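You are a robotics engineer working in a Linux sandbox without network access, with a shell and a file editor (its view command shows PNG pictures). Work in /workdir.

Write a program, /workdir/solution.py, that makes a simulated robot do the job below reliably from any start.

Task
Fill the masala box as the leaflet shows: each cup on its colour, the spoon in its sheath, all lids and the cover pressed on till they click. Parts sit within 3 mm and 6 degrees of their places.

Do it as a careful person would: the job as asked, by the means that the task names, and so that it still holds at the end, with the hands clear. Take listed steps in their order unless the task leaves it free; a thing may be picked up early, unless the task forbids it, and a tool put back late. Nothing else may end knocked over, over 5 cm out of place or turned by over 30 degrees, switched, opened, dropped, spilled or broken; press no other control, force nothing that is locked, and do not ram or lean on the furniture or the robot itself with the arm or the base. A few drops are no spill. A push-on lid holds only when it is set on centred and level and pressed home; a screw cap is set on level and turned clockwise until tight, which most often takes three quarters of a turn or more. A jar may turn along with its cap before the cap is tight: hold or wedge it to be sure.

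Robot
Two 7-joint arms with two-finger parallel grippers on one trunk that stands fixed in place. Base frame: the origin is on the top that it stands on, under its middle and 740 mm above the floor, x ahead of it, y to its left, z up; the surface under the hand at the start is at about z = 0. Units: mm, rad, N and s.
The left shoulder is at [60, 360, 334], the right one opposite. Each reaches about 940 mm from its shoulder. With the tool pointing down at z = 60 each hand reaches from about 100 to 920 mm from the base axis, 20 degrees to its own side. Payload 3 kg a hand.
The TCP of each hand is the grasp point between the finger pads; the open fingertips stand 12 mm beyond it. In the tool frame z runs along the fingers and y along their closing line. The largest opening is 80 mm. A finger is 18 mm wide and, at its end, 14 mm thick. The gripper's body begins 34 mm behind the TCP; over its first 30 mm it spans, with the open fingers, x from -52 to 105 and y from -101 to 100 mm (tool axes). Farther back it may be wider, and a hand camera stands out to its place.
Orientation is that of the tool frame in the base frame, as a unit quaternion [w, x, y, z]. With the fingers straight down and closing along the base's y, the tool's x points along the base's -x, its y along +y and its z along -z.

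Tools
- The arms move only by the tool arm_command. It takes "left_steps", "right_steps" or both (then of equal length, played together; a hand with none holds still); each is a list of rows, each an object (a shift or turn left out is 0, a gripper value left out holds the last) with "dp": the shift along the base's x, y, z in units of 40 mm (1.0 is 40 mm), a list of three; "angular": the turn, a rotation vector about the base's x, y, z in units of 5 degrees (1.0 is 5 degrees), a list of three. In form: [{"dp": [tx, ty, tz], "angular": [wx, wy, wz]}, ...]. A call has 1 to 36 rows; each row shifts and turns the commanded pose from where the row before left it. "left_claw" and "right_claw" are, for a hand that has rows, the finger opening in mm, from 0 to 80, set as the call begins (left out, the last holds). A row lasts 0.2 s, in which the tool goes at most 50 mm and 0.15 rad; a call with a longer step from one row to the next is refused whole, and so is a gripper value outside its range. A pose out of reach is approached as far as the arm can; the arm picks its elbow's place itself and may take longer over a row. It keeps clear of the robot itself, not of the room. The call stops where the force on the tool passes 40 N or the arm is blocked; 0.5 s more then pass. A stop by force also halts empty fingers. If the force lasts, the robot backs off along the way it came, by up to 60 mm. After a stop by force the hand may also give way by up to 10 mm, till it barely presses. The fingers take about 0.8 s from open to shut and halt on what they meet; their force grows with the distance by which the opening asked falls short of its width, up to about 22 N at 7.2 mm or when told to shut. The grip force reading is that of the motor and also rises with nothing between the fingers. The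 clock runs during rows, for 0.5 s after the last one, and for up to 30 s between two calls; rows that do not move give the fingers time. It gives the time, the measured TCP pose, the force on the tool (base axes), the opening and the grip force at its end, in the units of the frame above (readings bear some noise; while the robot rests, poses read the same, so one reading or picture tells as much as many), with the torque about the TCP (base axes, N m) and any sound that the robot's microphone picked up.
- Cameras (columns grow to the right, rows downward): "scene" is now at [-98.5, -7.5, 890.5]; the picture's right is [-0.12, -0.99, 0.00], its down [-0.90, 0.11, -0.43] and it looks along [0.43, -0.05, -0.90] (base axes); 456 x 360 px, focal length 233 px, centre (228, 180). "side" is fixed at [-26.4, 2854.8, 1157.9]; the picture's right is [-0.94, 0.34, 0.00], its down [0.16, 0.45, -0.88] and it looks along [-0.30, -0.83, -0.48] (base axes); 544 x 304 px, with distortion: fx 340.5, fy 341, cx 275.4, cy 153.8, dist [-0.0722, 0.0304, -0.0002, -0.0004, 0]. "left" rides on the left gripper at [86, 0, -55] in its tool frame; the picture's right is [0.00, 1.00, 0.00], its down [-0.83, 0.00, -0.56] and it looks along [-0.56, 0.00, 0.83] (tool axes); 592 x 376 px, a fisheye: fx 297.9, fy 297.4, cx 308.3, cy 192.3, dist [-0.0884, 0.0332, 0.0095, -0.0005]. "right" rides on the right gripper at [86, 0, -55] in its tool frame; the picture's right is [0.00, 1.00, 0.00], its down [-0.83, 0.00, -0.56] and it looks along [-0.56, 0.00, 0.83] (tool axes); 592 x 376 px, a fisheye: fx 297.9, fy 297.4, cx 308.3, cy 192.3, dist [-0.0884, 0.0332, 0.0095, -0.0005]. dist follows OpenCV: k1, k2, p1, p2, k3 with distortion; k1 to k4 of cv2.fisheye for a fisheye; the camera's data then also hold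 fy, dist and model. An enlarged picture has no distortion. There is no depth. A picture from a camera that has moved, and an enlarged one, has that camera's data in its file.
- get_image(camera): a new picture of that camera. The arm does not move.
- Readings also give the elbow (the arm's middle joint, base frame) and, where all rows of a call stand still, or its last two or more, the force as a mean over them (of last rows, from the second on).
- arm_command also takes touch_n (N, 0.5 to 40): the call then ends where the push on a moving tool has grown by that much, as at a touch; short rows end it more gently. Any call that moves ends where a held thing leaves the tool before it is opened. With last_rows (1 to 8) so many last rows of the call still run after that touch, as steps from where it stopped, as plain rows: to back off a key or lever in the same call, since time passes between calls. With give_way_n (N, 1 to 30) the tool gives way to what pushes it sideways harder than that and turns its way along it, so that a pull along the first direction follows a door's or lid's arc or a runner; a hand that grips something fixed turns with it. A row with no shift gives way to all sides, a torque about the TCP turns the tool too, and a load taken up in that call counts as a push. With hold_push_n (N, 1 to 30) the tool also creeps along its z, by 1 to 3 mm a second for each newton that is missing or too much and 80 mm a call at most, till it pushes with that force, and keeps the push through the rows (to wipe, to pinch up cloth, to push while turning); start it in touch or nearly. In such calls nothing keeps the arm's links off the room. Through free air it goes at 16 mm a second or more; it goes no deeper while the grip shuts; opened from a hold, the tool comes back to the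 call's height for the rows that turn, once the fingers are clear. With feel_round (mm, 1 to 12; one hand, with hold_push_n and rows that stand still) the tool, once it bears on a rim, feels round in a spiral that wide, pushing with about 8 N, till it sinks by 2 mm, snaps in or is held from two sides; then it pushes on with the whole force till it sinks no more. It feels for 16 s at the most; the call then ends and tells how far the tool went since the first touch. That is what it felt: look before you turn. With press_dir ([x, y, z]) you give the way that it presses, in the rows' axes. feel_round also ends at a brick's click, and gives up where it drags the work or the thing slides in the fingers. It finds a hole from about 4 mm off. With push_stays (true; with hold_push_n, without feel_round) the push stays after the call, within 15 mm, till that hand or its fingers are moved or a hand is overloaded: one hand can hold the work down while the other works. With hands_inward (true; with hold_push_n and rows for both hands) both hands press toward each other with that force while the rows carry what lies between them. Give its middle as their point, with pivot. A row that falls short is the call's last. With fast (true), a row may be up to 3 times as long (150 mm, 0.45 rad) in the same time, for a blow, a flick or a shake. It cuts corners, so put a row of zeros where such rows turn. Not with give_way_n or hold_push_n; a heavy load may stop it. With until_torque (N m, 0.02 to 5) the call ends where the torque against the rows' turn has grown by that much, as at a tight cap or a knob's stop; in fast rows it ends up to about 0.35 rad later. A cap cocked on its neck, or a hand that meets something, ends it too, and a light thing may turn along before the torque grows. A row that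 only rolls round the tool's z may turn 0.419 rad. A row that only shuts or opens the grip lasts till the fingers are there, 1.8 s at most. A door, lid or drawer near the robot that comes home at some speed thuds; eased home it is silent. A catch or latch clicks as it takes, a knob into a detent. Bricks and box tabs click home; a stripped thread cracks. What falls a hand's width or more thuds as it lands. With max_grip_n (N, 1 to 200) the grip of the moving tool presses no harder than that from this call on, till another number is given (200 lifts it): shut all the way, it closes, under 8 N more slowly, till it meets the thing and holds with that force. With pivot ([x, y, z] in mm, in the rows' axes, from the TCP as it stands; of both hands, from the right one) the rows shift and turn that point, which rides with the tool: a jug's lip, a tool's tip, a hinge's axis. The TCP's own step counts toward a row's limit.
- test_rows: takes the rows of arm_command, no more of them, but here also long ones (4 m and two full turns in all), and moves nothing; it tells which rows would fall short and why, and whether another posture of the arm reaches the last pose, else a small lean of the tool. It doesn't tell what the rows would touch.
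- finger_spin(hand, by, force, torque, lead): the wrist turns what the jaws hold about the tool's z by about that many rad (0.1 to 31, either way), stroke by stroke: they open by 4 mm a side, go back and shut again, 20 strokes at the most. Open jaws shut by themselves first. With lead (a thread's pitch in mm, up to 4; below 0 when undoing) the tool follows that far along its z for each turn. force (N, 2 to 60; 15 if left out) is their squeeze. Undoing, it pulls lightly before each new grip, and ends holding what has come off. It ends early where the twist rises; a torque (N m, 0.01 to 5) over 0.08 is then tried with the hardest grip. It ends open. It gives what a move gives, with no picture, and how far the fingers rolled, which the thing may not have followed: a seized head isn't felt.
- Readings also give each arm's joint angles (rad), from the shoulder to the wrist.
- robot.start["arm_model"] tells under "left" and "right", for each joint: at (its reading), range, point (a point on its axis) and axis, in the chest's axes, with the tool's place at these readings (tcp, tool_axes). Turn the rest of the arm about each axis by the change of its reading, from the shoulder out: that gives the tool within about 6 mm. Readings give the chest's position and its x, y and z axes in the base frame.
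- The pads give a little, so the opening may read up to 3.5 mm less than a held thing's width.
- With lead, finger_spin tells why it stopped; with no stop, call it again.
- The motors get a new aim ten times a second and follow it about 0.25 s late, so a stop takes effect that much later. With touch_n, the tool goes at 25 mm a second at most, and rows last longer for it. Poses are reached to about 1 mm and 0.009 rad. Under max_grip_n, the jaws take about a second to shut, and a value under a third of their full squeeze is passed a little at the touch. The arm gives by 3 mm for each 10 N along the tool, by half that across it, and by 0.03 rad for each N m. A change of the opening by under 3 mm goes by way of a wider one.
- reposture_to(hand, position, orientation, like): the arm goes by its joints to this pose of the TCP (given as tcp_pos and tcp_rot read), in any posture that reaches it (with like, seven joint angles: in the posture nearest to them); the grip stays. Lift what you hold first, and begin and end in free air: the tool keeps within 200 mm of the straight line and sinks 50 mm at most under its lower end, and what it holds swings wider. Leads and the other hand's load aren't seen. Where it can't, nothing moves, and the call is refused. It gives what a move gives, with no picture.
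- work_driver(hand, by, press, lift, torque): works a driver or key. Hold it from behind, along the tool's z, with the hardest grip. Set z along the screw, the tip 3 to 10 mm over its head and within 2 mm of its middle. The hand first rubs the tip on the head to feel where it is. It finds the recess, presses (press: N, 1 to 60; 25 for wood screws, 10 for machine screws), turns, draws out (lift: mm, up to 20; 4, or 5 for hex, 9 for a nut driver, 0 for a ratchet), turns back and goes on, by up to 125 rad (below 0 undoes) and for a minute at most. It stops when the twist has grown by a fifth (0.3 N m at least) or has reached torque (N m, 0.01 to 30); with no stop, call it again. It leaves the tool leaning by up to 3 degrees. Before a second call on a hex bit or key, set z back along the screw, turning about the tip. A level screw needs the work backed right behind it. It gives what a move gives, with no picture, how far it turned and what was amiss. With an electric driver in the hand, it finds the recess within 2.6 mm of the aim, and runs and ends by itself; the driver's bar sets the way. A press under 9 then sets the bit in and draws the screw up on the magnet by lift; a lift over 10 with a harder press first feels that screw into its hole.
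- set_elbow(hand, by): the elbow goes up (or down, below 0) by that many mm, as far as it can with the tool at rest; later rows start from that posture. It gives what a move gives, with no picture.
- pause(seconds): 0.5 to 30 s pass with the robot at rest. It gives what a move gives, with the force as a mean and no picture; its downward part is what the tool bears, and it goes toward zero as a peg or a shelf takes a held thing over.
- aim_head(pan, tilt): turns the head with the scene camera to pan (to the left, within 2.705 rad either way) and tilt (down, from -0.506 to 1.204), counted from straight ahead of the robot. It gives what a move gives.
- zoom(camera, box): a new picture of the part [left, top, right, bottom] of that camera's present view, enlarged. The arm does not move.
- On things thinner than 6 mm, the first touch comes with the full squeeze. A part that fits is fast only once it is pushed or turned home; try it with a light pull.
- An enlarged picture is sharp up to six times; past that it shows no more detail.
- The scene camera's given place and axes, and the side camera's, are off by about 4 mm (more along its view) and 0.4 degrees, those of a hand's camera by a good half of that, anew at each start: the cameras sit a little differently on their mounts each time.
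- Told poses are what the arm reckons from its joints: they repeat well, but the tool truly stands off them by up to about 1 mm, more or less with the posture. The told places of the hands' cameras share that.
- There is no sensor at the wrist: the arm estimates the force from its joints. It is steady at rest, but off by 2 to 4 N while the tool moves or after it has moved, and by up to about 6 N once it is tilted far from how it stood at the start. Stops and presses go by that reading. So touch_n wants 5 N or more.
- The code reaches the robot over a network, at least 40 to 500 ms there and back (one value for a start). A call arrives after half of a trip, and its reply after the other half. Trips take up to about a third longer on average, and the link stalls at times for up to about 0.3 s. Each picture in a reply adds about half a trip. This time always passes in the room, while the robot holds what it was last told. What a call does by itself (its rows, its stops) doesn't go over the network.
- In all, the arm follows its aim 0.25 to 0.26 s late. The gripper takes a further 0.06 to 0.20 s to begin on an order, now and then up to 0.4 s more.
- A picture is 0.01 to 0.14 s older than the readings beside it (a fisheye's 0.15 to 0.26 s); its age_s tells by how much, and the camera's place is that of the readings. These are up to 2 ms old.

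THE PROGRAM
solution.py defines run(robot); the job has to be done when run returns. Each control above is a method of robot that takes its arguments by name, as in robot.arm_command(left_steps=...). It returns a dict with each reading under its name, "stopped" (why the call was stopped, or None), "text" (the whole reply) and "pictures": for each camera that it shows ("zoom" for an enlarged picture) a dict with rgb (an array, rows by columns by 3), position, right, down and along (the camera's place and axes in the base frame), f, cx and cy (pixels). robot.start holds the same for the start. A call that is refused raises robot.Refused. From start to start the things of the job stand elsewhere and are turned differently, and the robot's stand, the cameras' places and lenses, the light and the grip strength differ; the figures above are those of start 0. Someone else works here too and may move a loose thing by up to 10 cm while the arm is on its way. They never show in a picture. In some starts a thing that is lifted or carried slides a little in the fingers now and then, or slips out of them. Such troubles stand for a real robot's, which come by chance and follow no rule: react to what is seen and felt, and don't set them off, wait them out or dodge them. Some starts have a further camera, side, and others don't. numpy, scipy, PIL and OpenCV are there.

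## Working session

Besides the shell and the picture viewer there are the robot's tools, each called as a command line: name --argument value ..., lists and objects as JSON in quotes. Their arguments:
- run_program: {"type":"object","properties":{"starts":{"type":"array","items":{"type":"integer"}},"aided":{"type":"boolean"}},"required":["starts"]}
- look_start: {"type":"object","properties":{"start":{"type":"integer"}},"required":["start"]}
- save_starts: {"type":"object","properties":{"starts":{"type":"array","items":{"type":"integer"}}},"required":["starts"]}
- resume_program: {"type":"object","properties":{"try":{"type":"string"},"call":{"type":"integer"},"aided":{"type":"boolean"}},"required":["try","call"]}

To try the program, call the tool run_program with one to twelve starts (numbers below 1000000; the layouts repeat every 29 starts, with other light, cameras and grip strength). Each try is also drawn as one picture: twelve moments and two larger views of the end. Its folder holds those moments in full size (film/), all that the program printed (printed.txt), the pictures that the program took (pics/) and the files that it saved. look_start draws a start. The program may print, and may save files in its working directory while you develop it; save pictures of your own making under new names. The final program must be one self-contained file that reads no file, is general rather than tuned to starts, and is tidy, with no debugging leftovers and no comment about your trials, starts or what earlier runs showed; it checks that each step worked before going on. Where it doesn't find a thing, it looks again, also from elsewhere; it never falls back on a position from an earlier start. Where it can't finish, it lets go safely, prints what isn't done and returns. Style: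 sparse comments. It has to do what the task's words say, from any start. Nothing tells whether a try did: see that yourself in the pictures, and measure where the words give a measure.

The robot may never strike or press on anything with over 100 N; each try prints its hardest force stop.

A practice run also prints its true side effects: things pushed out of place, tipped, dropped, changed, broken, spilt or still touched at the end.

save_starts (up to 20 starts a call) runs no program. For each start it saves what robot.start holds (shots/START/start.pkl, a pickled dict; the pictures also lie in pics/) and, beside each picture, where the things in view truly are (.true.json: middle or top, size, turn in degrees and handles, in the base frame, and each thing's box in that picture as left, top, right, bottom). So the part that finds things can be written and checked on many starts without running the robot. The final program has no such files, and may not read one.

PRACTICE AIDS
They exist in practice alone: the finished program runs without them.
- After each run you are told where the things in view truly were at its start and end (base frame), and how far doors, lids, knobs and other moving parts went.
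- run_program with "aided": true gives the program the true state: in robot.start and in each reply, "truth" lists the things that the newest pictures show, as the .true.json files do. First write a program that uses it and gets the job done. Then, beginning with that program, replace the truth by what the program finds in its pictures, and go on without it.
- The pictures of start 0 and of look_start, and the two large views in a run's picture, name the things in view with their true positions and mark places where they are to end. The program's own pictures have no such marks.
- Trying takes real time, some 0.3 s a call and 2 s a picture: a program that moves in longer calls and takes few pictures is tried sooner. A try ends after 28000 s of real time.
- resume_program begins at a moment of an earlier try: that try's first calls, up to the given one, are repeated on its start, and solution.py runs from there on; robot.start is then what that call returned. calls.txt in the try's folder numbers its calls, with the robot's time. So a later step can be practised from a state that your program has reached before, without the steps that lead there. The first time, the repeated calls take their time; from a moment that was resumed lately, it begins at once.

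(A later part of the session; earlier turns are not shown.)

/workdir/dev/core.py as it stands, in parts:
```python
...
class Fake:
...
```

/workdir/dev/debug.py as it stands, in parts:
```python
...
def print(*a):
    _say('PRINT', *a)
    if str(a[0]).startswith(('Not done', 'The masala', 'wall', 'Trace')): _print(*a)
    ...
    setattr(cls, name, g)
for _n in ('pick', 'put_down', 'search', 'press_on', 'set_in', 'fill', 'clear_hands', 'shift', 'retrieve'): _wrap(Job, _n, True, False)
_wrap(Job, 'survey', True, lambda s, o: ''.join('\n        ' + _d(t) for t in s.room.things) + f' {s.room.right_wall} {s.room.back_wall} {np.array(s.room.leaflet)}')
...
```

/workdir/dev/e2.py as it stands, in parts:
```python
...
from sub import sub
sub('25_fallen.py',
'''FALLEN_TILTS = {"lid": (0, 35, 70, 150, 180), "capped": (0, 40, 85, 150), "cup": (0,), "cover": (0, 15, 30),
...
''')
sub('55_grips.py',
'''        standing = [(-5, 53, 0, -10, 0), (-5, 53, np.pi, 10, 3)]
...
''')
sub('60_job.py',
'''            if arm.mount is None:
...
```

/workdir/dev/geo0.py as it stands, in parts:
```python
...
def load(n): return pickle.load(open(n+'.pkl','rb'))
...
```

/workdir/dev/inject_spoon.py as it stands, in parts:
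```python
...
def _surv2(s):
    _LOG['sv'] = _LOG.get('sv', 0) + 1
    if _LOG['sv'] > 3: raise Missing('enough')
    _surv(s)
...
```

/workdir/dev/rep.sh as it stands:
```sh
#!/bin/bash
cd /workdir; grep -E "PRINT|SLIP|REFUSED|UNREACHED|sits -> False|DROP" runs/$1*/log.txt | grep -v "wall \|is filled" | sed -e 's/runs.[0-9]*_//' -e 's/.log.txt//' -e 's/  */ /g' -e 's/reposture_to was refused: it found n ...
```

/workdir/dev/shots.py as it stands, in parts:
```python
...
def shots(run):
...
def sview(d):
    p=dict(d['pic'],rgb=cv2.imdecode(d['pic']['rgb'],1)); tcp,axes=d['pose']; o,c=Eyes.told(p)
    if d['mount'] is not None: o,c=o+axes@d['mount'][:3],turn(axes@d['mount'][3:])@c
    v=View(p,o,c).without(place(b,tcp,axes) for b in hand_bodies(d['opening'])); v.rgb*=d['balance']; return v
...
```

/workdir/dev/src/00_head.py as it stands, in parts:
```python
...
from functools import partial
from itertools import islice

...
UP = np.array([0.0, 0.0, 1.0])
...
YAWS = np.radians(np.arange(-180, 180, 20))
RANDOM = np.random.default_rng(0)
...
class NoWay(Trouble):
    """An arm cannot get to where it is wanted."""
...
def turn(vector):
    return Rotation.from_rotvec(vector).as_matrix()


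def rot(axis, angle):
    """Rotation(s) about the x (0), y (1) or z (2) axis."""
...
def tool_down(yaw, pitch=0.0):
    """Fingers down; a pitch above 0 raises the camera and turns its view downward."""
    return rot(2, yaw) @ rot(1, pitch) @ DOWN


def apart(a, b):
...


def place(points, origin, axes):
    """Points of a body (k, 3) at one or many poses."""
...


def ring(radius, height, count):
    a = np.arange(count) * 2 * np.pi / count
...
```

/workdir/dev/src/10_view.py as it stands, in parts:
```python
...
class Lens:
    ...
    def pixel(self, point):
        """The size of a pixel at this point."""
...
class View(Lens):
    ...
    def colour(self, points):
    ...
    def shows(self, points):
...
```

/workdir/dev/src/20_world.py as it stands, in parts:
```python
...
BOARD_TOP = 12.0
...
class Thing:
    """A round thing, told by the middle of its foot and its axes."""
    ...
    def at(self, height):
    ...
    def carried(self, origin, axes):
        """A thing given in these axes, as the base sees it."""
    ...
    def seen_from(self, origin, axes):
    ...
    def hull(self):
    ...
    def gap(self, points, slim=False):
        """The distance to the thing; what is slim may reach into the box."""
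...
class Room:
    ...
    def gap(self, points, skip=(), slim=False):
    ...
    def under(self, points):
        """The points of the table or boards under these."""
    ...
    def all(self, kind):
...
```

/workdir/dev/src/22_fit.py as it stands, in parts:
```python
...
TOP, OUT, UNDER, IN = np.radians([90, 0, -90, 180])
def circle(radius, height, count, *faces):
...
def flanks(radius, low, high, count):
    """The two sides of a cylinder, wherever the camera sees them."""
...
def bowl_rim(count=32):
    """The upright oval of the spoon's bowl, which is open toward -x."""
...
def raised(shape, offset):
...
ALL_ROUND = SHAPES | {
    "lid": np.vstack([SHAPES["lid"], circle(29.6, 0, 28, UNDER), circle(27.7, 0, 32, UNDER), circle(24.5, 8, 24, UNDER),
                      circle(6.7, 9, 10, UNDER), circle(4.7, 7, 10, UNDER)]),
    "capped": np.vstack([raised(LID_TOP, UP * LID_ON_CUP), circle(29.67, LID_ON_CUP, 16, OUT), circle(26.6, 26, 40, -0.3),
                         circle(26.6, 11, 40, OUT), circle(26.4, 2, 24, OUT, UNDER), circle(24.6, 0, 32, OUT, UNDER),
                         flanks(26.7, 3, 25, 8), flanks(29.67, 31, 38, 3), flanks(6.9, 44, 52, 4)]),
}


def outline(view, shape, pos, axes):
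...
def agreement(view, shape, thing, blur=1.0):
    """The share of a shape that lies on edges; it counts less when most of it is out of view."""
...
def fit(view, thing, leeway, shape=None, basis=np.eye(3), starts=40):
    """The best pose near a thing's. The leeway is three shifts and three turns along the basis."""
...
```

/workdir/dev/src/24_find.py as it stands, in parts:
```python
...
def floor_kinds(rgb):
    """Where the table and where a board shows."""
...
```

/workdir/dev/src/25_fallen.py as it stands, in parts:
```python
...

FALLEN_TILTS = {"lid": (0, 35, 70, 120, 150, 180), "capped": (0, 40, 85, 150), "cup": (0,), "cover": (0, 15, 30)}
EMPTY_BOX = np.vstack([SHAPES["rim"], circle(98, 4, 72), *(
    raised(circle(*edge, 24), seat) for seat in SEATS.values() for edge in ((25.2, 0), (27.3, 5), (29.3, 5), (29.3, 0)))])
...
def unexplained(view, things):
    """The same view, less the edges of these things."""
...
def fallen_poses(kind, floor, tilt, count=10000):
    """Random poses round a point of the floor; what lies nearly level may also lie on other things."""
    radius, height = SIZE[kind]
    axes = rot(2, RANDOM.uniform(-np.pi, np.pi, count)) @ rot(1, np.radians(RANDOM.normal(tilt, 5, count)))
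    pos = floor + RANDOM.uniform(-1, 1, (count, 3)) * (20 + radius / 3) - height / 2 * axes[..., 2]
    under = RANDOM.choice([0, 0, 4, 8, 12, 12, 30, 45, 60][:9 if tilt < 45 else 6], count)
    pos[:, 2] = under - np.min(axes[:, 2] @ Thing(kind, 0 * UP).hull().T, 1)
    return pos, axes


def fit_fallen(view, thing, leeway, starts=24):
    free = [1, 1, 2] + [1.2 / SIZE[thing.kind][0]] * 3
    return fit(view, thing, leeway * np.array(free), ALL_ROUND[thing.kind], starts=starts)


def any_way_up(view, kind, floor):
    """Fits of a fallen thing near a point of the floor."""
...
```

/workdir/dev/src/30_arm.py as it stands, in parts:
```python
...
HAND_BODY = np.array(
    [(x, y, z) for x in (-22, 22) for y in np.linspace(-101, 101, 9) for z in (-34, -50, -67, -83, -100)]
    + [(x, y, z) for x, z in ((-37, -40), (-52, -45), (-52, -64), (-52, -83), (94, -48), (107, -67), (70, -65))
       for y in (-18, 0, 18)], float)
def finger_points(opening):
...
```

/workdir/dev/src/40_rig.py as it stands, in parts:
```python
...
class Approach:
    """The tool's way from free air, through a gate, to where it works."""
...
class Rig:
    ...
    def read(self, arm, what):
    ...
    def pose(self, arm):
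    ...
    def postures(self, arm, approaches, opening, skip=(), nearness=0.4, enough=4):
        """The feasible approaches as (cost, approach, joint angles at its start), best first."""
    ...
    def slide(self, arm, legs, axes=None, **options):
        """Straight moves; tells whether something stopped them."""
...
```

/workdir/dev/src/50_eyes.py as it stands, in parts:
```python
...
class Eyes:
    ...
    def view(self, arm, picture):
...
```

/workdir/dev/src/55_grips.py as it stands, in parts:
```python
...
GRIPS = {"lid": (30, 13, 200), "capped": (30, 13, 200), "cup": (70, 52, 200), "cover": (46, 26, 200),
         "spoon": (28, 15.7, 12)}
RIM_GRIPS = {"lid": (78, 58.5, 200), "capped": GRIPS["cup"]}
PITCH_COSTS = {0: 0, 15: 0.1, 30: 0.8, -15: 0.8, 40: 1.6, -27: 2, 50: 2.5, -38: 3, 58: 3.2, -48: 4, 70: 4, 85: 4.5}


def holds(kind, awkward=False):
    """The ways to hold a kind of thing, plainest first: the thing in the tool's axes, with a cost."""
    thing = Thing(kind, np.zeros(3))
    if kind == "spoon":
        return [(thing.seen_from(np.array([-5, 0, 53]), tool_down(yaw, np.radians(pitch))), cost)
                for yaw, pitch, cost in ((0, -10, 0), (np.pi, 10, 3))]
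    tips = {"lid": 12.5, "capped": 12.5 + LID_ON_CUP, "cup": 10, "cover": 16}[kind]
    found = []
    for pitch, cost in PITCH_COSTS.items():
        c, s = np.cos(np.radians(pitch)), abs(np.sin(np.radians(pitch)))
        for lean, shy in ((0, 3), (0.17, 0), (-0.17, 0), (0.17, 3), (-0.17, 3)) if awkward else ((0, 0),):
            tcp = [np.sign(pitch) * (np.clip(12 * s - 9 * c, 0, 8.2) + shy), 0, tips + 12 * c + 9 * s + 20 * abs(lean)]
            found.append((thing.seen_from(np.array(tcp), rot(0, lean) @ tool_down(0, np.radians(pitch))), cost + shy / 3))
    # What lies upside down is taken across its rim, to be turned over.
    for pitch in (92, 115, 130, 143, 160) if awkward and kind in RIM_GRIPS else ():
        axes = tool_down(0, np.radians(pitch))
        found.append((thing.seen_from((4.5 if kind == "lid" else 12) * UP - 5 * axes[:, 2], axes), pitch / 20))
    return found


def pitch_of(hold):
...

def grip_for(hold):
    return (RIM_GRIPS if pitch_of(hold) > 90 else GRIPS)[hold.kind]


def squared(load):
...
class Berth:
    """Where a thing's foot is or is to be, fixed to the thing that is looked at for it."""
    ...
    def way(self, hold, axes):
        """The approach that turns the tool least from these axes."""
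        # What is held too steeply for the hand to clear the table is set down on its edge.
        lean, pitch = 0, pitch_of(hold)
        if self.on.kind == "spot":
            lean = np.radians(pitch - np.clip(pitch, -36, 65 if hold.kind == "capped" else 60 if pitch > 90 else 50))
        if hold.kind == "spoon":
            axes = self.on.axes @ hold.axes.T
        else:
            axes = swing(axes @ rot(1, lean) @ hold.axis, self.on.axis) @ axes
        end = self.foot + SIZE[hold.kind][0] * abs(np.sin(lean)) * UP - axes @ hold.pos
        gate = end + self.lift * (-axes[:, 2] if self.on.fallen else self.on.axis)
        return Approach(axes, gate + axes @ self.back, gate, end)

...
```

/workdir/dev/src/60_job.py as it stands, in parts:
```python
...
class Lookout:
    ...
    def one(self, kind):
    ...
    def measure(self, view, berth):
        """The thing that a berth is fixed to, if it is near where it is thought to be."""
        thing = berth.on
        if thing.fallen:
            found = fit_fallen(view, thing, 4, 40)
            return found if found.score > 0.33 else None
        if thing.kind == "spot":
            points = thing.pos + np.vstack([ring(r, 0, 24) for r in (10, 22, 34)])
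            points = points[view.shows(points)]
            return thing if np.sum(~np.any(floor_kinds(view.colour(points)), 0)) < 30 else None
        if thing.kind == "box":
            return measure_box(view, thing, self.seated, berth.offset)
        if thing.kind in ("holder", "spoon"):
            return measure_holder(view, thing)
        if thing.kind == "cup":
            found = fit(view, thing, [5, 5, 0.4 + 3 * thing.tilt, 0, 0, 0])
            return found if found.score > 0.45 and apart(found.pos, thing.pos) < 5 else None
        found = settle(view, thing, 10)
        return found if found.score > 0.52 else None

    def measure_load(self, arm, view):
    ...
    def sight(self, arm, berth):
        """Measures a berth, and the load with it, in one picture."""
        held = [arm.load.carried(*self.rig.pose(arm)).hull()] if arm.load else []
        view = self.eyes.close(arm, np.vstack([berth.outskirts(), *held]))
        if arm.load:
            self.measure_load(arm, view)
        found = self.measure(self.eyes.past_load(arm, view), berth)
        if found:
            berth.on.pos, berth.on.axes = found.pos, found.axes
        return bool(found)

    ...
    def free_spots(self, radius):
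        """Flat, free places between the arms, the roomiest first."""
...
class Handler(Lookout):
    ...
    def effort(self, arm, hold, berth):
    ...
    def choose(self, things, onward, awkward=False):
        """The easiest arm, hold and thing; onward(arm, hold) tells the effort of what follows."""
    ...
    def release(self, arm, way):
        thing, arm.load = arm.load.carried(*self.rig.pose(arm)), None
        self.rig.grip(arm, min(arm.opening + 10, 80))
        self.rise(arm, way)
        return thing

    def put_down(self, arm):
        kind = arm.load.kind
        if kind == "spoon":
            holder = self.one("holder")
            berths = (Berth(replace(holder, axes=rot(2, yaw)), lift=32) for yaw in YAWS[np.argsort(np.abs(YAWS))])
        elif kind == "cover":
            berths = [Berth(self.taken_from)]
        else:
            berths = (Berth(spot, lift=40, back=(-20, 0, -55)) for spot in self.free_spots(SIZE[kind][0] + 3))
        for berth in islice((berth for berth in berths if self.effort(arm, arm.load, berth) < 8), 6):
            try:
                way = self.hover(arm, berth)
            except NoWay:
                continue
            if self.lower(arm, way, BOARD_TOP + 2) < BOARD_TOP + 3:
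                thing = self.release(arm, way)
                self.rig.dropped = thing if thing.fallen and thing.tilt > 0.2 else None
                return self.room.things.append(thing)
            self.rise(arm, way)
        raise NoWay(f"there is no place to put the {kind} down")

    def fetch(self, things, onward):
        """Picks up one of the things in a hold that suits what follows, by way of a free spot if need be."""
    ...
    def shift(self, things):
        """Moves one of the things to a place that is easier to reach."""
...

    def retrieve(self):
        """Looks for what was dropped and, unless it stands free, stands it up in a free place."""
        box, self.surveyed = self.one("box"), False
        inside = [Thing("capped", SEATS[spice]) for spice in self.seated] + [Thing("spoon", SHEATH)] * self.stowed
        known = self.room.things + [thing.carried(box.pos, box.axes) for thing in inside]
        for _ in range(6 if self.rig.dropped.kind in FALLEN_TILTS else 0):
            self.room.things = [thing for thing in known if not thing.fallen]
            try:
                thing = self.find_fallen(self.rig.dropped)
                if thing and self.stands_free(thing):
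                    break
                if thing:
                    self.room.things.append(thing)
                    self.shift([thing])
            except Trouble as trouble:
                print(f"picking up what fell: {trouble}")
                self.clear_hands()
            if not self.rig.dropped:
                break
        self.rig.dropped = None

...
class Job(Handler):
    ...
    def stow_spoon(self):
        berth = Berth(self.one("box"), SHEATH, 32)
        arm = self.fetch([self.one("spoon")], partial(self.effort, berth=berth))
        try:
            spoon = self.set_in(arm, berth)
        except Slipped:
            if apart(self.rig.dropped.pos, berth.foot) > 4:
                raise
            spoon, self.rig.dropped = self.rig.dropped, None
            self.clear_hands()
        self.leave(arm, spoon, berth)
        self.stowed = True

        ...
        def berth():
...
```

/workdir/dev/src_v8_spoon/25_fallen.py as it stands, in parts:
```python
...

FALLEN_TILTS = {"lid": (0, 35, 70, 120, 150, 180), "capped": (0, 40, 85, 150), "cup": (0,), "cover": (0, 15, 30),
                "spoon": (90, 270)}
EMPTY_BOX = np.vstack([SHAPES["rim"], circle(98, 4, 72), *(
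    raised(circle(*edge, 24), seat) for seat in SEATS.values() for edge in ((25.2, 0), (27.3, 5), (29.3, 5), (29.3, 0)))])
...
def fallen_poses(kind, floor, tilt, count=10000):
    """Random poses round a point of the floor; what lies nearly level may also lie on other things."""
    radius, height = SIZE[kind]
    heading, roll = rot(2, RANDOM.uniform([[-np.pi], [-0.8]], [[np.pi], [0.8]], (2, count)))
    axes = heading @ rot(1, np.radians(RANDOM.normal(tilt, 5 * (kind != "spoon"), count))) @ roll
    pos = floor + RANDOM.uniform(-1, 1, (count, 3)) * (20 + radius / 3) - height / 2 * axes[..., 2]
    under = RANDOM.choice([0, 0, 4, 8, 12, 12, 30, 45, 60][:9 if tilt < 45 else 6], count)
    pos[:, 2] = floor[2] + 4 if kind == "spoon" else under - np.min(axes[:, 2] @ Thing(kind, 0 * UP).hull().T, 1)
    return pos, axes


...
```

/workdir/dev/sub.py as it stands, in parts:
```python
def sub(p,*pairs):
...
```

```bash
cd /workdir; W=170 dev/rep.sh 034; sed -n 19,48p runs/034_start3003/log.txt | cut -c1-230
```

```text
start3001:[299 432] REFUSED left noway [0.35, 0.42, -0.01, 2.03, 0.0, 0.7, 1.04] [-0.54, -0.74, 0.0, 2.26, 0.0, 1.63, -0.54] [625.4 157.1 140.5] [330. 520. 520.]
start3003:[101 143] SLIP left arm_command [234.4 -3.8 159.5]
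start3003:[101 143] PRINT spoon in its sheath: the spoon slipped out of the left hand
start3003:[203 278] PRINT spoon in its sheath: no way in to the spoon was found
start3003:[310 424] PRINT spoon in its sheath: no way in to the spoon was found
start3003:[417 583] PRINT spoon in its sheath: no way in to the spoon was found
start3003:[519 718] PRINT spoon in its sheath: no way in to the spoon was found
start3003:[623 853] PRINT spoon in its sheath: no way in to the spoon was found
start3003:[724 980] PRINT spoon in its sheath: no way in to the spoon was found
start3003:[825 1118] PRINT spoon in its sheath: no way in to the spoon was found
start3003:[926 1254] PRINT spoon in its sheath: no way in to the spoon was found
start3003:[1029 1385] PRINT spoon in its sheath: no way in to the spoon was found
start3003:[1030 1389] PRINT Not done: spoon in its sheath; salt cup capped and seated; chilli cup capped and seated; pepper cup capped and seated; cardamom cup capped and
start3006:[309 540] REFUSED right noway [0.74, 0.75, -1.6, 2.74, 0.92, 1.03, -0.67] [2.56, -1.31, -1.47, 2.68, -1.27, 1.64, 0.34] [ 215.7 -633.3 118.9] [205.2 -67.4 147.8
start3006:[309 540] REFUSED right noway [0.74, 0.75, -1.6, 2.74, 0.92, 1.03, -0.67] [1.65, -0.28, -1.54, 2.71, -0.18, 1.34, -0.16] [ 215.7 -633.3 118.9] [ 269.3 -312. 140
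start3006:[310 543] REFUSED right noway [1.21, 0.23, -1.58, 2.73, 0.37, 1.18, -0.42] [1.65, -0.28, -1.54, 2.71, -0.18, 1.34, -0.16] [ 287.8 -440.3 118.8] [ 269.3 -312. 14
start3006:[310 543] REFUSED right noway [1.21, 0.23, -1.58, 2.73, 0.37, 1.18, -0.42] [2.46, -1.32, -1.5, 2.64, -1.18, 1.55, 0.89] [ 287.8 -440.3 118.8] [223. -70.5 147.8]
start3006:[310 543] REFUSED right noway [1.21, 0.23, -1.58, 2.73, 0.37, 1.18, -0.42] [1.84, -0.54, -1.54, 2.68, -0.4, 1.37, 0.23] [ 287.8 -440.3 118.8] [ 273.6 -262.3 144
start3007:[332 525] REFUSED right noway [1.7, 0.23, -2.0, 2.83, -2.64, -0.46, -1.3] [1.37, 0.3, -0.98, 2.44, -1.33, 0.13, -0.01] [ 264.1 -385. 130.8] [ 532. -136.6 153.6]
start3007:[333 528] REFUSED right noway [1.54, 0.26, -1.5, 2.64, -1.95, -0.17, -0.7] [1.37, 0.3, -0.98, 2.44, -1.33, 0.13, -0.01] [ 443.6 -282.3 133.6] [ 532. -136.6 153.
start3007:[369 591] UNREACHED right way [197.4 325.8 34.1] lean 23 yaw 163 [0.36, 1.14, 1.12, 1.72, -0.83, 0.82, -1.14]
start3007:[371 594] UNREACHED right way [197.4 325.8 34.1] lean 23 yaw 163 [0.36, 1.14, 1.12, 1.7, -0.82, 0.83, -1.16]
start3007:[371 594] PRINT coriander cup capped and seated: the right arm cannot get there
start3008:[296 431] PRINT turmeric cup capped and seated: the left arm cannot get there
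start3009:[352 512] REFUSED right noway [0.14, 0.02, -0.47, 2.71, -2.78, -0.41, -2.06] [0.68, 0.24, -0.05, 2.33, -1.16, 0.19, -1.66] [ 303.7 -382.4 127.2] [492.9 9.8 166.
start3012:[402 648] SLIP left arm_command [339.8 11.5 152.8]
start3012:[402 648] PRINT coriander cup capped and seated: the capped slipped out of the left hand
        <holder [252.6  -5.7  12. ] t0.0 s0.69>
        <spoon [252.6  -5.7  12. ] t0.0 y0.0 s0.69> -840.0 750.0 [ 545. -515.  -75.]
[ 77 102] calibrate -> None left [-1.2 -0.7  3.6] [1.4 1.  0.2]
[ 89 122] calibrate -> None right [1.8 1.3 1. ] [ 0.2  0.6 -0.2]
[ 89 122] choose -> (left, <spoon [ 4.3  0.  53.1] t170.0 y180.0 s0.00>, <spoon [252.6  -5.7  12. ] t0.0 y0.0 s0.69>) pitch -10
[ 89 122] pick (left, <spoon [ 4.3  0.  53.1] t170.0 y180.0 s0.00>, <spoon [252.6  -5.7  12. ] t0.0 y0.0 s0.69>)
[ 90 125]   grip -> 27.4 
[ 96 134]   measure -> <spoon [251.8  -4.3  12.1] t0.0 y0.2 s0.59> 
[ 99 139]   lower -> 0.3 way [246.8  -4.3  65.1] lean 10 yaw 0 off [ 0.6 -0.1  0.3] F [ 1.7 -1.   2.2]
[100 140]   grip -> 16.0 
[101 143]   ! arm_command stopped in row 7 (left hand): the held thing left the tool; the commanded pose is now the measured one []
[101 143]   SLIP left arm_command [234.4  -3.8 159.5]
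[101 143] PRINT spoon in its sheath: the spoon slipped out of the left hand
[101 143] clear_hands ()
[102 144]   grip -> 26.0 
[102 144] retrieve ()
[102 144] survey ()
[161 213] survey -> None 
        <box [ 387.7 -160.7    0.4] t0.0 y-91.7 s0.81>
        <cover [ 406.9 -476.4   13.4] t0.3 s0.81>
        <cup chilli [323.3  -4.3  12.3] t0.0 s0.80>
        <cup cardamom [486.2 205.2  12.2] t0.0 s0.80>
        <cup turmeric [207.1 -81.4   0.3] t0.0 s0.82>
        <cup coriander [324.3 221.2  12.3] t0.0 s0.79>
        <cup salt [485.6   4.   12. ] t0.0 s0.74>
        <cup pepper [412.8 109.1  12. ] t0.0 s0.74>
        <cup fenugreek [582.3 140.9   0.2] t0.0 s0.70>
        <lid [208.4 242.    6.1] t14.6 s0.80>
        <lid [ 343.6 -321.5    6.2] t16.1 s0.75>
        <lid [ 298.  -655.3   -0.3] t0.0 s0.78>
```

```bash
cd /workdir; cat dev/t20.py | head -30; python - <<'E'
import pickle
exec(open('/workdir/dev/core.py').read())
R=pickle.load(open('/workdir/dev/rooms.pkl','rb')); print(type(R), len(R)); k=list(R)[0]; print(k, type(R[k]) if isinstance(R,dict) else type(k))
E
sed -n 20,30p dev/core.py; ls -d runs/034* runs/032* runs/033* | wc -l; du -sh runs; df -h /workdir | tail -1
```

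```text
exec(open('/workdir/dev/core.py').read())
R=pickle.load(open('/workdir/dev/rooms.pkl','rb'))
pitch=lambda h:round(np.degrees(np.arctan2(h.axis[0],-h.axis[2])))
for s,r in R.items():
    job=Job(Fake(s)); vars(job.room).update(r); job.room.things=[Thing(**t) for t in r['things']]; job.room.things.append(replace(job.one('holder'),kind='spoon')); t0=time.time(); out=[]
    box=job.one('box'); b=Berth(box,SHEATH,32); a,h,t=job.choose([job.one('spoon')],partial(job.effort,berth=b)); out.append(('spoon',a and a.name[0],a and pitch(h)))
    job.room.things.remove(job.one('spoon'))
    for sp in SEATS:
        seat=Berth(box,SEATS[sp],82,(-28,0,-25),(-20,35)); cb=Berth(job.cup(sp),LID_ON_CUP*UP,back=(-8,0,-70),pitches=(-5,55))
        def onward(arm,hold):
            e=job.effort(arm,hold,cb); return e+(e<np.inf and min(job.effort(arm,replace(hold,kind='capped',pos=hold.at(-30)),seat),4))
        a,h,t=job.choose(job.room.all('lid'),onward); tag=''
        if not a:
            can=any(job.effort(arm,hold,cb)<np.inf for hold,_ in holds('lid') for arm in job.rig.arms)
            a,h,t=job.choose(job.room.all('lid'),lambda a,h:0); tag='SHIFT lid' if can else 'SHIFT CUP'
            if not a: out.append((sp,'NOLID')); continue
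        elif job.effort(a,replace(h,kind='capped',pos=h.at(-30)),seat)>6: tag='regrip'
        out.append((sp[:3],a.name[0],pitch(h),tag)); job.room.things.remove(t); job.room.things.remove(job.cup(sp))
    b=Berth(box,COVER_ON_BOX*UP,30,(0,0,-60),(-5,20)); a,h,t=job.choose([job.one('cover')],partial(job.effort,berth=b)); out.append(('cover',a and a.name[0],a and pitch(h)))
    print(s,' | '.join(' '.join(map(str,o)).strip() for o in out),[t.pos for t,_ in zip(job.free_spots(33),range(2))],'%.0fs'%(time.time()-t0),flush=True)
<class 'dict'> 14
0 <class 'dict'>
class Fake:
    Refused=RuntimeError
    def __init__(s,n): s.start=pickle.load(open(f'/workdir/shots/{n}/start.pkl','rb'))
def which_start(robot):
    p=np.array(robot.start['left_tcp_pos'])
    box=[t for t in robot.start['truth'] if t['name']=='salt cup'][0]['centre']
    return min(range(29),key=lambda s:np.linalg.norm(np.array([t for t in all_truth(s) if t['name']=='salt cup'][0]['centre'])-box))
def extra(s): return [l for l in s['text'].split('\n') if not l.startswith(('left_','right_','chest','head','time','left j','right j'))]
def park(rig,arm):
    p=np.array([380,560,380.]) if arm.name=='left' else np.array([390,-470,400.])
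    rig.travel(arm,rig.postures(arm,[Approach(tool_down(0),p,p)],nearness=0)[0][2])
30
14G	runs
/dev/vda        252G   16G   66G  20% /
```

```bash
cd /workdir; cat > dev/t70.py <<'E'
exec(open('/workdir/dev/core.py').read())
R=pickle.load(open('/workdir/dev/rooms.pkl','rb'))
sp0=Thing('spoon',np.zeros(3))
def hold(p,flip=False):
    s,c=abs(np.sin(np.radians(p))),abs(np.cos(np.radians(p)))
    return sp0.seen_from(np.array([12*s+9*c-3,0,26+12*c-9*s]),tool_down(np.pi*(p<0),np.radians(p)))
def eff(job,arm,h,on,off=(0,0,0),lift=25,fallen=False):
    axes=on.axes@h.axes.T; end=on.pos+on.axes@np.array(off,float)-axes@h.pos; gate=end+lift*(-axes[:,2] if fallen else UP)
    f=job.rig.postures(arm,[Approach(axes,gate+axes@[0,0,-70],gate,end)],20 if fallen else 8,(on,)+tuple(job.room.all('holder') if not fallen else ()),0,1)
    return f[0][0] if f else np.inf
for s,r in R.items():
    job=Job(Fake(s)); vars(job.room).update(r); job.room.things=[Thing(**t) for t in r['things']]; H=job.one('holder'); t0=time.time()
    ins={}
    for p in (40,48,55,62,70,-42):
        for arm in job.rig.arms:
            n=sum(eff(job,arm,hold(p),replace(H,axes=rot(2,y)),(0,0,10),32)<8 for y in YAWS)
            if n: ins[p,arm.name[0]]=int(n)
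    ok=tot=0
    while tot<12:
        c=job.room.under(H.pos+np.r_[RANDOM.normal(0,45,2),0]); ax=rot(2,RANDOM.uniform(0,7))@rot(1,-np.pi/2)
        t=Thing('spoon',c+4*UP-29*ax[:,2],ax,fallen=True)
        if job.room.gap(t.hull()).min()<0: continue
        tot+=1; ok+=any(eff(job,arm,hold(p),t,fallen=True)<np.inf for p in (90,-90,75,-75,105,-105,62,-60) for arm in job.rig.arms)
    re={}
    for spot in islice(job.free_spots(33),3):
        for p in (55,62,70,-42):
            for arm in job.rig.arms:
                if (p,arm.name[0]) in ins:
                    for y in YAWS:
                        ax=rot(2,y)@rot(1,-np.pi/2)
                        re[p,arm.name[0]]=re.get((p,arm.name[0]),0)+int(eff(job,arm,hold(p),Thing('spoon',spot.pos+4*UP-29*ax[:,2],ax),fallen=True)<8)
    print(s,'ins',ins,'pick',ok,'/',tot,'regrip',re,'%.0fs'%(time.time()-t0),flush=True)
E
timeout 550 python dev/t70.py | sed -e "s/'//g"
```

```text
0 ins {(40, l): 10, (40, r): 10, (48, l): 8, (48, r): 8, (55, l): 4, (55, r): 2, (62, l): 1, (62, r): 1, (-42, l): 7, (-42, r): 6} pick 2 / 12 regrip {(55, l): 0, (55, r): 0, (62, l): 11, (62, r): 13, (-42, l): 11, (-42, r): 12} 5s
1 ins {(40, l): 13, (40, r): 11, (48, l): 6, (48, r): 7, (55, l): 6, (55, r): 6, (62, l): 1, (-42, l): 7, (-42, r): 6} pick 6 / 12 regrip {(55, l): 3, (55, r): 3, (62, l): 11, (-42, l): 6, (-42, r): 6} 4s
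2 ins {(40, l): 11, (40, r): 12, (48, l): 7, (48, r): 7, (55, l): 7, (55, r): 7, (62, l): 3, (62, r): 4, (-42, l): 8, (-42, r): 8} pick 7 / 12 regrip {(55, l): 0, (55, r): 0, (62, l): 22, (62, r): 16, (-42, l): 11, (-42, r): 6} 5s
3 ins {(40, l): 13, (40, r): 11, (48, l): 10, (48, r): 10, (55, l): 7, (55, r): 8, (62, l): 2, (62, r): 1, (-42, l): 7, (-42, r): 6} pick 5 / 12 regrip {(55, l): 0, (55, r): 0, (62, l): 12, (62, r): 14, (-42, l): 8, (-42, r): 10} 5s
4 ins {(40, l): 13, (40, r): 11, (48, l): 7, (48, r): 8, (55, l): 3, (55, r): 4, (62, l): 3, (62, r): 4, (-42, l): 9, (-42, r): 9} pick 7 / 12 regrip {(55, l): 0, (55, r): 0, (62, l): 18, (62, r): 5, (-42, l): 14, (-42, r): 10} 5s
6 ins {(40, l): 11, (40, r): 12, (48, l): 10, (48, r): 10, (55, l): 9, (55, r): 9, (62, l): 7, (62, r): 7, (-42, l): 6, (-42, r): 5} pick 4 / 12 regrip {(55, l): 1, (55, r): 0, (62, l): 21, (62, r): 19, (-42, l): 16, (-42, r): 16} 7s
9 ins {(40, l): 11, (40, r): 9, (48, l): 7, (48, r): 7, (55, l): 4, (55, r): 3, (62, l): 2, (62, r): 1, (-42, l): 5, (-42, r): 5} pick 3 / 12 regrip {(55, l): 1, (55, r): 0, (62, l): 19, (62, r): 15, (-42, l): 20, (-42, r): 16} 5s
10 ins {(40, l): 11, (40, r): 13, (48, l): 10, (48, r): 10, (55, l): 5, (55, r): 5, (62, l): 5, (62, r): 5, (-42, l): 6, (-42, r): 7} pick 8 / 12 regrip {(55, l): 0, (55, r): 1, (62, l): 16, (62, r): 16, (-42, l): 11, (-42, r): 12} 6s
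11 ins {(40, l): 7, (40, r): 7, (48, l): 5, (48, r): 4, (55, l): 3, (55, r): 3, (62, l): 1, (-42, l): 3, (-42, r): 3} pick 4 / 12 regrip {(55, l): 4, (55, r): 4, (62, l): 27, (-42, l): 15, (-42, r): 10} 3s
14 ins {(40, l): 11, (40, r): 13, (48, l): 7, (48, r): 7, (55, l): 6, (55, r): 5, (62, l): 3, (62, r): 4, (-42, l): 9, (-42, r): 9} pick 7 / 12 regrip {(55, l): 0, (55, r): 0, (62, l): 19, (62, r): 18, (-42, l): 10, (-42, r): 6} 5s
21 ins {(40, l): 13, (40, r): 11, (48, l): 9, (48, r): 10, (55, l): 9, (55, r): 9, (62, l): 7, (62, r): 7, (-42, l): 7, (-42, r): 6} pick 9 / 12 regrip {(55, l): 0, (55, r): 0, (62, l): 12, (62, r): 12, (-42, l): 9, (-42, r): 8} 6s
22 ins {(40, l): 11, (40, r): 11, (48, l): 7, (48, r): 7, (55, l): 2, (55, r): 3, (62, l): 1, (62, r): 2, (-42, l): 8, (-42, r): 7} pick 5 / 12 regrip {(55, l): 1, (55, r): 1, (62, l): 29, (62, r): 20, (-42, l): 15, (-42, r): 10} 5s
24 ins {(40, l): 11, (40, r): 14, (48, l): 7, (48, r): 7, (55, l): 3, (55, r): 4, (62, l): 3, (62, r): 5, (-42, l): 8, (-42, r): 8} pick 6 / 12 regrip {(55, l): 1, (55, r): 1, (62, l): 18, (62, r): 12, (-42, l): 14, (-42, r): 8} 5s
27 ins {(40, l): 10, (40, r): 10, (48, l): 5, (48, r): 6, (55, l): 3, (55, r): 3, (62, l): 1, (62, r): 1, (-42, l): 5, (-42, r): 5} pick 5 / 12 regrip {(55, l): 2, (55, r): 1, (62, l): 26, (62, r): 20, (-42, l): 26, (-42, r): 9} 5s
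```

```bash
cd /workdir; cat > dev/t71.py <<'E'
exec(open('/workdir/dev/core.py').read())
R=pickle.load(open('/workdir/dev/rooms.pkl','rb'))
sp0=Thing('spoon',np.zeros(3))
def way(t,p,z,lean):
    s,c=abs(np.sin(np.radians(p))),np.cos(np.radians(p))
    h=sp0.seen_from(np.array([12*s+9*abs(c)-3,0,z+12*c]),tool_down(np.pi*(p<0),np.radians(p)))
    axes=t.axes@rot(2,lean)@h.axes.T; end=t.pos-axes@h.pos; gate=end-25*axes[:,2]
    return Approach(axes,gate+axes@[0,0,-70],gate,end)
from collections import Counter
sets={'base':((90,-90,75,-75,105,-105),(20,),(0,),20),'open16':((90,-90,75,-75,105,-105),(20,),(0,),16),'z':((90,-90,75,-75,105,-105),(6,20,30),(0,),16),
 'lean':((90,-90,75,-75,105,-105),(6,20,30),(0,.2,-.2),16),'more':((90,-90,75,-75,105,-105,62,-60,118,-120,-45,-135),(6,20,30),(0,.2,-.2,.35,-.35),16),'few':((90,-90,70,-70,110,-110),(8,24),(0,.25,-.25),16)}
N=Counter(); why=Counter()
for s,r in R.items():
    job=Job(Fake(s)); vars(job.room).update(r); job.room.things=[Thing(**t) for t in r['things']]; H=job.one('holder'); t0=time.time()
    tot=0
    while tot<8:
        c=job.room.under(H.pos+np.r_[RANDOM.normal(0,45,2),0]); ax=rot(2,RANDOM.uniform(0,7))@rot(1,-np.pi/2)
        t=Thing('spoon',c+4*UP-29*ax[:,2],ax,fallen=True)
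        if job.room.gap(t.hull()).min()<0: continue
        tot+=1; N['all']+=1
        for k,(P,Z,L,op) in sets.items():
            W=[way(t,p,z,l) for p in P for z in Z for l in L]
            ok=any(job.rig.postures(arm,W,op,(t,),0,1) for arm in job.rig.arms); N[k]+=ok
            if k=='more' and not ok:
                w=way(t,90,20,0); P=place(finger_points(16),w.end,w.axes); B=place(HAND_BODY,w.end,w.axes)
                print(s,c.round(),[(u.kind,round(u.gap(P).min()),round(u.gap(B).min())) for u in job.room.things if min(u.gap(P).min(),u.gap(B).min())<3])
print(N)
E
timeout 570 python dev/t71.py | sed -e "s/'//g"
```

```text
0 [194. 118.   0.] [(lid, -12, 22)]
0 [146. 136.   0.] [(lid, -3, 20)]
0 [218. 122.   0.] [(lid, -7, 19)]
0 [292. 150.  12.] [(cup, -4, 19)]
0 [275. 156.  12.] [(holder, -4, 29)]
1 [317. -14.   0.] [(box, 55, -4), (cup, -11, 2)]
1 [331. 102.  12.] [(cup, -13, 8)]
1 [192.  60.   0.] [(cup, -17, 1)]
1 [228.  57.  12.] [(cup, -6, 14), (holder, -6, 28)]
1 [151.  45.   0.] [(cup, -12, 6)]
3 [260.  58.  12.] [(holder, -5, 29)]
4 [240.  47.  12.] [(holder, -4, 30)]
4 [266.  39.  12.] [(holder, -3, 28)]
4 [327.  85.  12.] [(lid, -4, 28)]
9 [191.  22.   0.] [(cup, -19, 12)]
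9 [249.  18.  12.] [(box, 50, -11), (holder, -6, 29)]
9 [310.  88.  12.] [(lid, -9, 26)]
9 [228.  -2.   0.] [(box, 56, -5), (cup, 1, 12)]
9 [193. -10.   0.] [(cup, -8, 12)]
10 [301. -93.   0.] [(box, 33, 1), (lid, -6, 15)]
10 [291. -81.  12.] [(lid, -8, 27)]
11 [193. 101.   0.] [(box, -17, -13), (lid, -6, 20)]
11 [258.  97.   0.] [(box, -19, -13)]
11 [ 83. 157.   0.] []
14 [272. -66.  12.] [(holder, -7, 29)]
14 [236. -51.  12.] [(holder, -5, 29)]
21 [183. 135.   0.] [(cup, -14, 4)]
22 [118. -94.   0.] [(lid, -11, 25)]
22 [238.  35.  12.] [(lid, -20, 26)]
27 [206. -37.  12.] [(box, 56, -4), (holder, -2, 28)]
Counter({all: 112, more: 82, lean: 76, few: 68, z: 66, open16: 47, base: 44})
```

```bash
cd /workdir; cp -r dev/src dev/src_v9_nospoon; cat > dev/e3.py <<'E'
import sys; sys.path.insert(0,'/workdir/dev')
from sub import sub
sub('22_fit.py','''                         flanks(26.7, 3, 25, 8), flanks(29.67, 31, 38, 3), flanks(6.9, 44, 52, 4)]),
''','''                         flanks(26.7, 3, 25, 8), flanks(29.67, 31, 38, 3), flanks(6.9, 44, 52, 4)]),
    "spoon": np.vstack([raised(bowl_rim(48), [1, 0, 0]), flanks(3.8, 1, 25, 13), flanks(2.7, 30.5, 31.5, 3),
                        circle(3.7, 0.3, 24, OUT)]),
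''')
sub('25_fallen.py',
'''"cover": (0, 15, 30)}
''','''"cover": (0, 15, 30),
                "spoon": (-90,)}
''',
'''np.radians(RANDOM.normal(tilt, 5, count)))''','''np.radians(RANDOM.normal(tilt, 5 * (kind != "spoon"), count)))''',
'''    pos[:, 2] = under''','''    pos[:, 2] = floor[2] + 4 if kind == "spoon" else under''',
'''def fit_fallen(view, thing, leeway, starts=24):
''','''def fit_rolled(view, spoon, leeway, roll):
    """Fits a lying spoon that has rolled by so much; it is told as if it had not."""
    shape = ALL_ROUND["spoon"]
    found = fit(view, replace(spoon, axes=spoon.axes @ rot(2, roll)), leeway * np.array([1, 1, 0, 0, 0, 0.04]), shape, starts=8)
    score = min(agreement(view, part, found) for part in np.split(shape, [48]))
    return replace(found, axes=found.axes @ rot(2, -roll), score=score)


def fit_fallen(view, thing, leeway, starts=24):
    if thing.kind == "spoon":
        return max((fit_rolled(view, thing, leeway, roll) for roll in (-0.9, -0.6, 0, 0.6, 0.9)), key=lambda t: t.score)
''')
E
python dev/e3.py
cat > dev/t72.py <<'E'
exec(open('/workdir/dev/shots.py').read())
C=[]
for r in ('032_start501','032_start504','032_start506','032_start509','033_start504','033_start508','033_start509','033_start511','033_start513'):
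    S=shots(r); T=[];J=[]
    for n,d in S.items():
        if n>300 or d['pic'].get('model')=='fisheye' or d['load']: continue
        tr=[u for u in d['truth'] or [] if u['name']=='spice spoon']
        if not tr or tr[0]['tilt']<80: continue
        v=sview(d); c=np.array(tr[0]['centre'],float)
        ray=v.axes[:,2]; mid=v.origin+ray*(20-v.origin[2])/ray[2]
        if v.shows(c+ring(30,0,12)).all():
            if v.pixel(c)<0.5: T.append((r,n,d,c,c-4*UP))
        elif not v.shows(c+ring(30,0,12)).any() and n<215: J.append((r,n,d,None,mid*[1,1,0]+12*UP*(n%2)))
    C+=T[::max(1,len(T)//4)]+J[::max(1,len(J)//4)]
pickle.dump(C,open('/workdir/dev/spoons.pkl','wb')); print(len(C))
E
python dev/t72.py
cat > dev/t73.py <<'E'
exec(open('/workdir/dev/shots.py').read())
C=pickle.load(open('/workdir/dev/spoons.pkl','rb')); T=[];J=[]; t0=time.time()
for r,n,d,c,floor in C:
    v=unexplained(sview(d),[Thing(**t) for t in d['things'] if not t['fallen']])
    f=max(any_way_up(v,'spoon',floor+np.r_[RANDOM.uniform(-10,10,2),0]),key=lambda t:t.score)
    if c is None: J.append(f.score)
    else: T.append(f'{f.score:.2f}/{apart(f.at(29),c):.0f}')
print('true',' '.join(T)); print('junk',np.sort(J)[::-1].round(2)); print((time.time()-t0)/len(C))
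E
python dev/t73.py
```

```text
87
true 0.56/0 0.60/1 0.48/1 0.46/2 0.53/2 0.68/3 0.53/4 0.45/1 0.54/1 0.42/2 0.56/1 0.30/2 0.32/3 0.28/4 0.43/2 0.44/1 0.43/0 0.42/1 0.54/2 0.53/2 0.50/2 0.52/2 0.51/1 0.47/2 0.46/1 0.42/2 0.42/2 0.48/2 0.39/1 0.42/1 0.50/1 0.61/1 0.35/2 0.36/0 0.39/3 0.40/2 0.39/1 0.35/0 0.43/1 0.39/1 0.40/1 0.39/2 0.39/1
junk [0.3  0.23 0.19 0.19 0.1  0.08 0.06 0.06 0.03 0.01 0.   0.   0.   0.   0.   0.   0.   0.   0.   0.   0.   0.   0.   0.   0.   0.   0.   0.   0.   0.   0.
 0.   0.   0.   0.   0.   0.   0.   0.   0.   0.   0.   0.   0.  ]
1.3709933538546508
```

```bash
cd /workdir; cat > dev/e4.py <<'E'
import sys; sys.path.insert(0,'/workdir/dev')
from sub import sub
sub('00_head.py','from itertools import islice','from itertools import chain, islice, product')
sub('55_grips.py',
'''RIM_GRIPS = {"lid": (78, 58.5, 200), "capped": GRIPS["cup"]}
''','''RIM_GRIPS = {"lid": (78, 58.5, 200), "capped": GRIPS["cup"]}
HANDLE_GRIP = (16, 7, 200)
''',
'''def holds(kind, awkward=False):
''','''def handle_hold(pitch, height):
    """A lying spoon in the tool's axes, with the fingertips just clear of the floor."""
    c, s = np.cos(np.radians(pitch)), abs(np.sin(np.radians(pitch)))
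    tcp = np.array([12 * s + 9 * abs(c) - 3, 0, height + 12 * c])
    return Thing("spoon", np.zeros(3)).seen_from(tcp, tool_down(np.pi * (pitch < 0), np.radians(pitch)))


def holds(kind, awkward=False):
''',
'''    if kind == "spoon":
        return''','''    if kind == "spoon" and awkward:
        return ([(handle_hold(pitch, 19), 0) for pitch in (-42, 62)]
                + [(handle_hold(pitch, height), 6) for pitch in (90, -90, 73, -70, 107, -110) for height in (18, 6)])
    if kind == "spoon":
        return''',
'''def grip_for(hold):
''','''def grip_for(hold):
    if hold.kind == "spoon" and abs(pitch_of(hold)) > 30:
        return HANDLE_GRIP
''',
'''        if self.on.kind == "spot":
            lean''','''        if self.on.kind == "spot" and hold.kind != "spoon":
            lean''')
sub('60_job.py',
'''        if thing.fallen:
            found = fit_fallen(view, thing, 4, 40)
            return found if found.score > 0.33 else None
        if thing.kind == "spot":
            points = thing.pos + np.vstack([ring(r, 0, 24) for r in (10, 22, 34)])
            points = points[view.shows(points)]
            return thing if np.sum(~np.any(floor_kinds(view.colour(points)), 0)) < 30 else None
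''','''        if thing.kind == "spot":
            points = thing.pos + np.vstack([ring(r, 0, 24) for r in (10, 22, 34)])
            points = points[view.shows(points)]
            return thing if np.sum(~np.any(floor_kinds(view.colour(points)), 0)) < 30 else None
        if thing.fallen:
            found = fit_fallen(view, thing, 4, 40)
            return found if found.score > 0.3 else None
''',
'''        if arm.load:
            self.measure_load(arm, view)
''','''        if arm.load and grip_for(arm.load) is not HANDLE_GRIP:
            self.measure_load(arm, view)
''',
'''    def put_down(self, arm):
        kind = arm.load.kind
        if kind == "spoon":
            holder = self.one("holder")
            berths = (Berth(replace(holder, axes=rot(2, yaw)), lift=32) for yaw in YAWS[np.argsort(np.abs(YAWS))])
''','''    def spoon_berths(self, arm):
        """The holder; for a spoon that was picked off the floor also free places where it can be taken at a slant."""
        holder = self.one("holder")
        for yaw in YAWS[np.argsort(np.abs(YAWS))]:
            yield Berth(replace(holder, axes=rot(2, yaw)), 10 * UP * arm.load.fallen, 32, pitches=(-50, 66))
        for spot, axes in product(islice(self.free_spots(33), 4 * arm.load.fallen), rot(2, YAWS) @ rot(1, -np.pi / 2)):
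            bed = Berth(Thing("spot", spot.pos + 4 * UP - 29 * axes[:, 2], axes, fallen=True))
            if min(self.effort(arm, hold, bed) for hold, cost in holds("spoon", True) if not cost) < 5:
                yield bed

    def put_down(self, arm):
        kind = arm.load.kind
        if kind == "spoon":
            berths = self.spoon_berths(arm)
''',
'''    def retrieve(self):
''','''    def stand_up(self, thing):
        """Moves a fallen thing to a free place; where it is hemmed in, its nearest neighbour instead."""
        if any(self.choose([thing], lambda arm, hold: 0, awkward)[0] for awkward in (False, True)):
            return self.shift([thing])
        near = [t for t in self.room.things if t.kind in ("cup", "lid") and not t.fallen and apart(t.pos, thing.at(20)) < 130]
        if not near:
            raise NoWay(f"the {thing.kind} is out of reach")
        self.shift([min(near, key=lambda t: apart(t.pos, thing.at(20)))])
        self.rig.dropped = self.rig.dropped or thing

    def retrieve(self):
''',
'''        known = self.room.things + [thing.carried(box.pos, box.axes) for thing in inside]
        for _ in range(6 if self.rig.dropped.kind in FALLEN_TILTS else 0):
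            self.room.things = [thing for thing in known if not thing.fallen]
''','''        self.room.things += [thing.carried(box.pos, box.axes) for thing in inside]
        for _ in range(8):
            self.room.things = [thing for thing in self.room.things if not thing.fallen]
''',
'''                    self.shift([thing])
            except''','''                    self.stand_up(thing)
            except''')
sub('00_head.py','chain, islice','islice')
E
python dev/e4.py; sed -n '/def retrieve/,/def press_on/p' dev/src/60_job.py
```

```text
    def retrieve(self):
        """Looks for what was dropped and, unless it stands free, stands it up in a free place."""
        box, self.surveyed = self.one("box"), False
        inside = [Thing("capped", SEATS[spice]) for spice in self.seated] + [Thing("spoon", SHEATH)] * self.stowed
        self.room.things += [thing.carried(box.pos, box.axes) for thing in inside]
        for _ in range(8):
            self.room.things = [thing for thing in self.room.things if not thing.fallen]
            try:
                thing = self.find_fallen(self.rig.dropped)
                if thing and self.stands_free(thing):
                    break
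                if thing:
                    self.room.things.append(thing)
                    self.stand_up(thing)
            except Trouble as trouble:
                print(f"picking up what fell: {trouble}")
                self.clear_hands()
            if not self.rig.dropped:
                break
        self.rig.dropped = None

    def press_on(self, arm, berth, force):
```

```bash
cd /workdir; cat > dev/e5.py <<'E'
import sys; sys.path.insert(0,'/workdir/dev')
from sub import sub
sub('60_job.py',
'10 * UP * arm.load.fallen, 32','12 * UP * arm.load.fallen, 32',
'min(arm.opening + 10, 80)','np.clip(arm.opening + 10, 26, 80)',
'''BOARD_TOP + 2) < BOARD_TOP + 3:''','''BOARD_TOP + 2) < (3 if berth.on.kind == "holder" else BOARD_TOP + 3):''',
'''        arm = self.fetch([self.one("spoon")], partial(self.effort, berth=berth))
        try:
''','''        try:
            arm = self.fetch([self.one("spoon")], partial(self.effort, berth=berth))
        except Trouble:
            # A spoon that is not in its holder may lie beside it.
            self.rig.dropped = self.rig.dropped or replace(self.one("holder"), kind="spoon")
            raise
        try:
''')
sub('dev/inject.py','''    else:
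        spots =''','''    elif tag == 'here':
        tcp, axes = rig.pose(arm)
        rig.slide(arm, [(tcp + np.r_[R.uniform(-30, 30, 2), R.uniform(-10, 10)], 20)], turn(rot(2, R.uniform(0, 7))[:, 0] * R.uniform(0.1, 0.25)) @ axes)
    else:
        spots =''')
E
python dev/e5.py; cat dev/inject.py | sed -e '/^_run1 = run/,$d' > dev/x.py; sed -n '/^_run1 = run/,$p' dev/inject_spoon.py | sed "s/'table'/'here'/; s/> 3: raise/> 2: raise/" >> dev/x.py; mv dev/x.py dev/inject_spoon.py
sed -i "s/'shift', 'retrieve')/'shift', 'retrieve', 'stand_up')/" dev/debug.py
dev/build.sh debug dev/inject_spoon.py
```

```text
2004 lines
```

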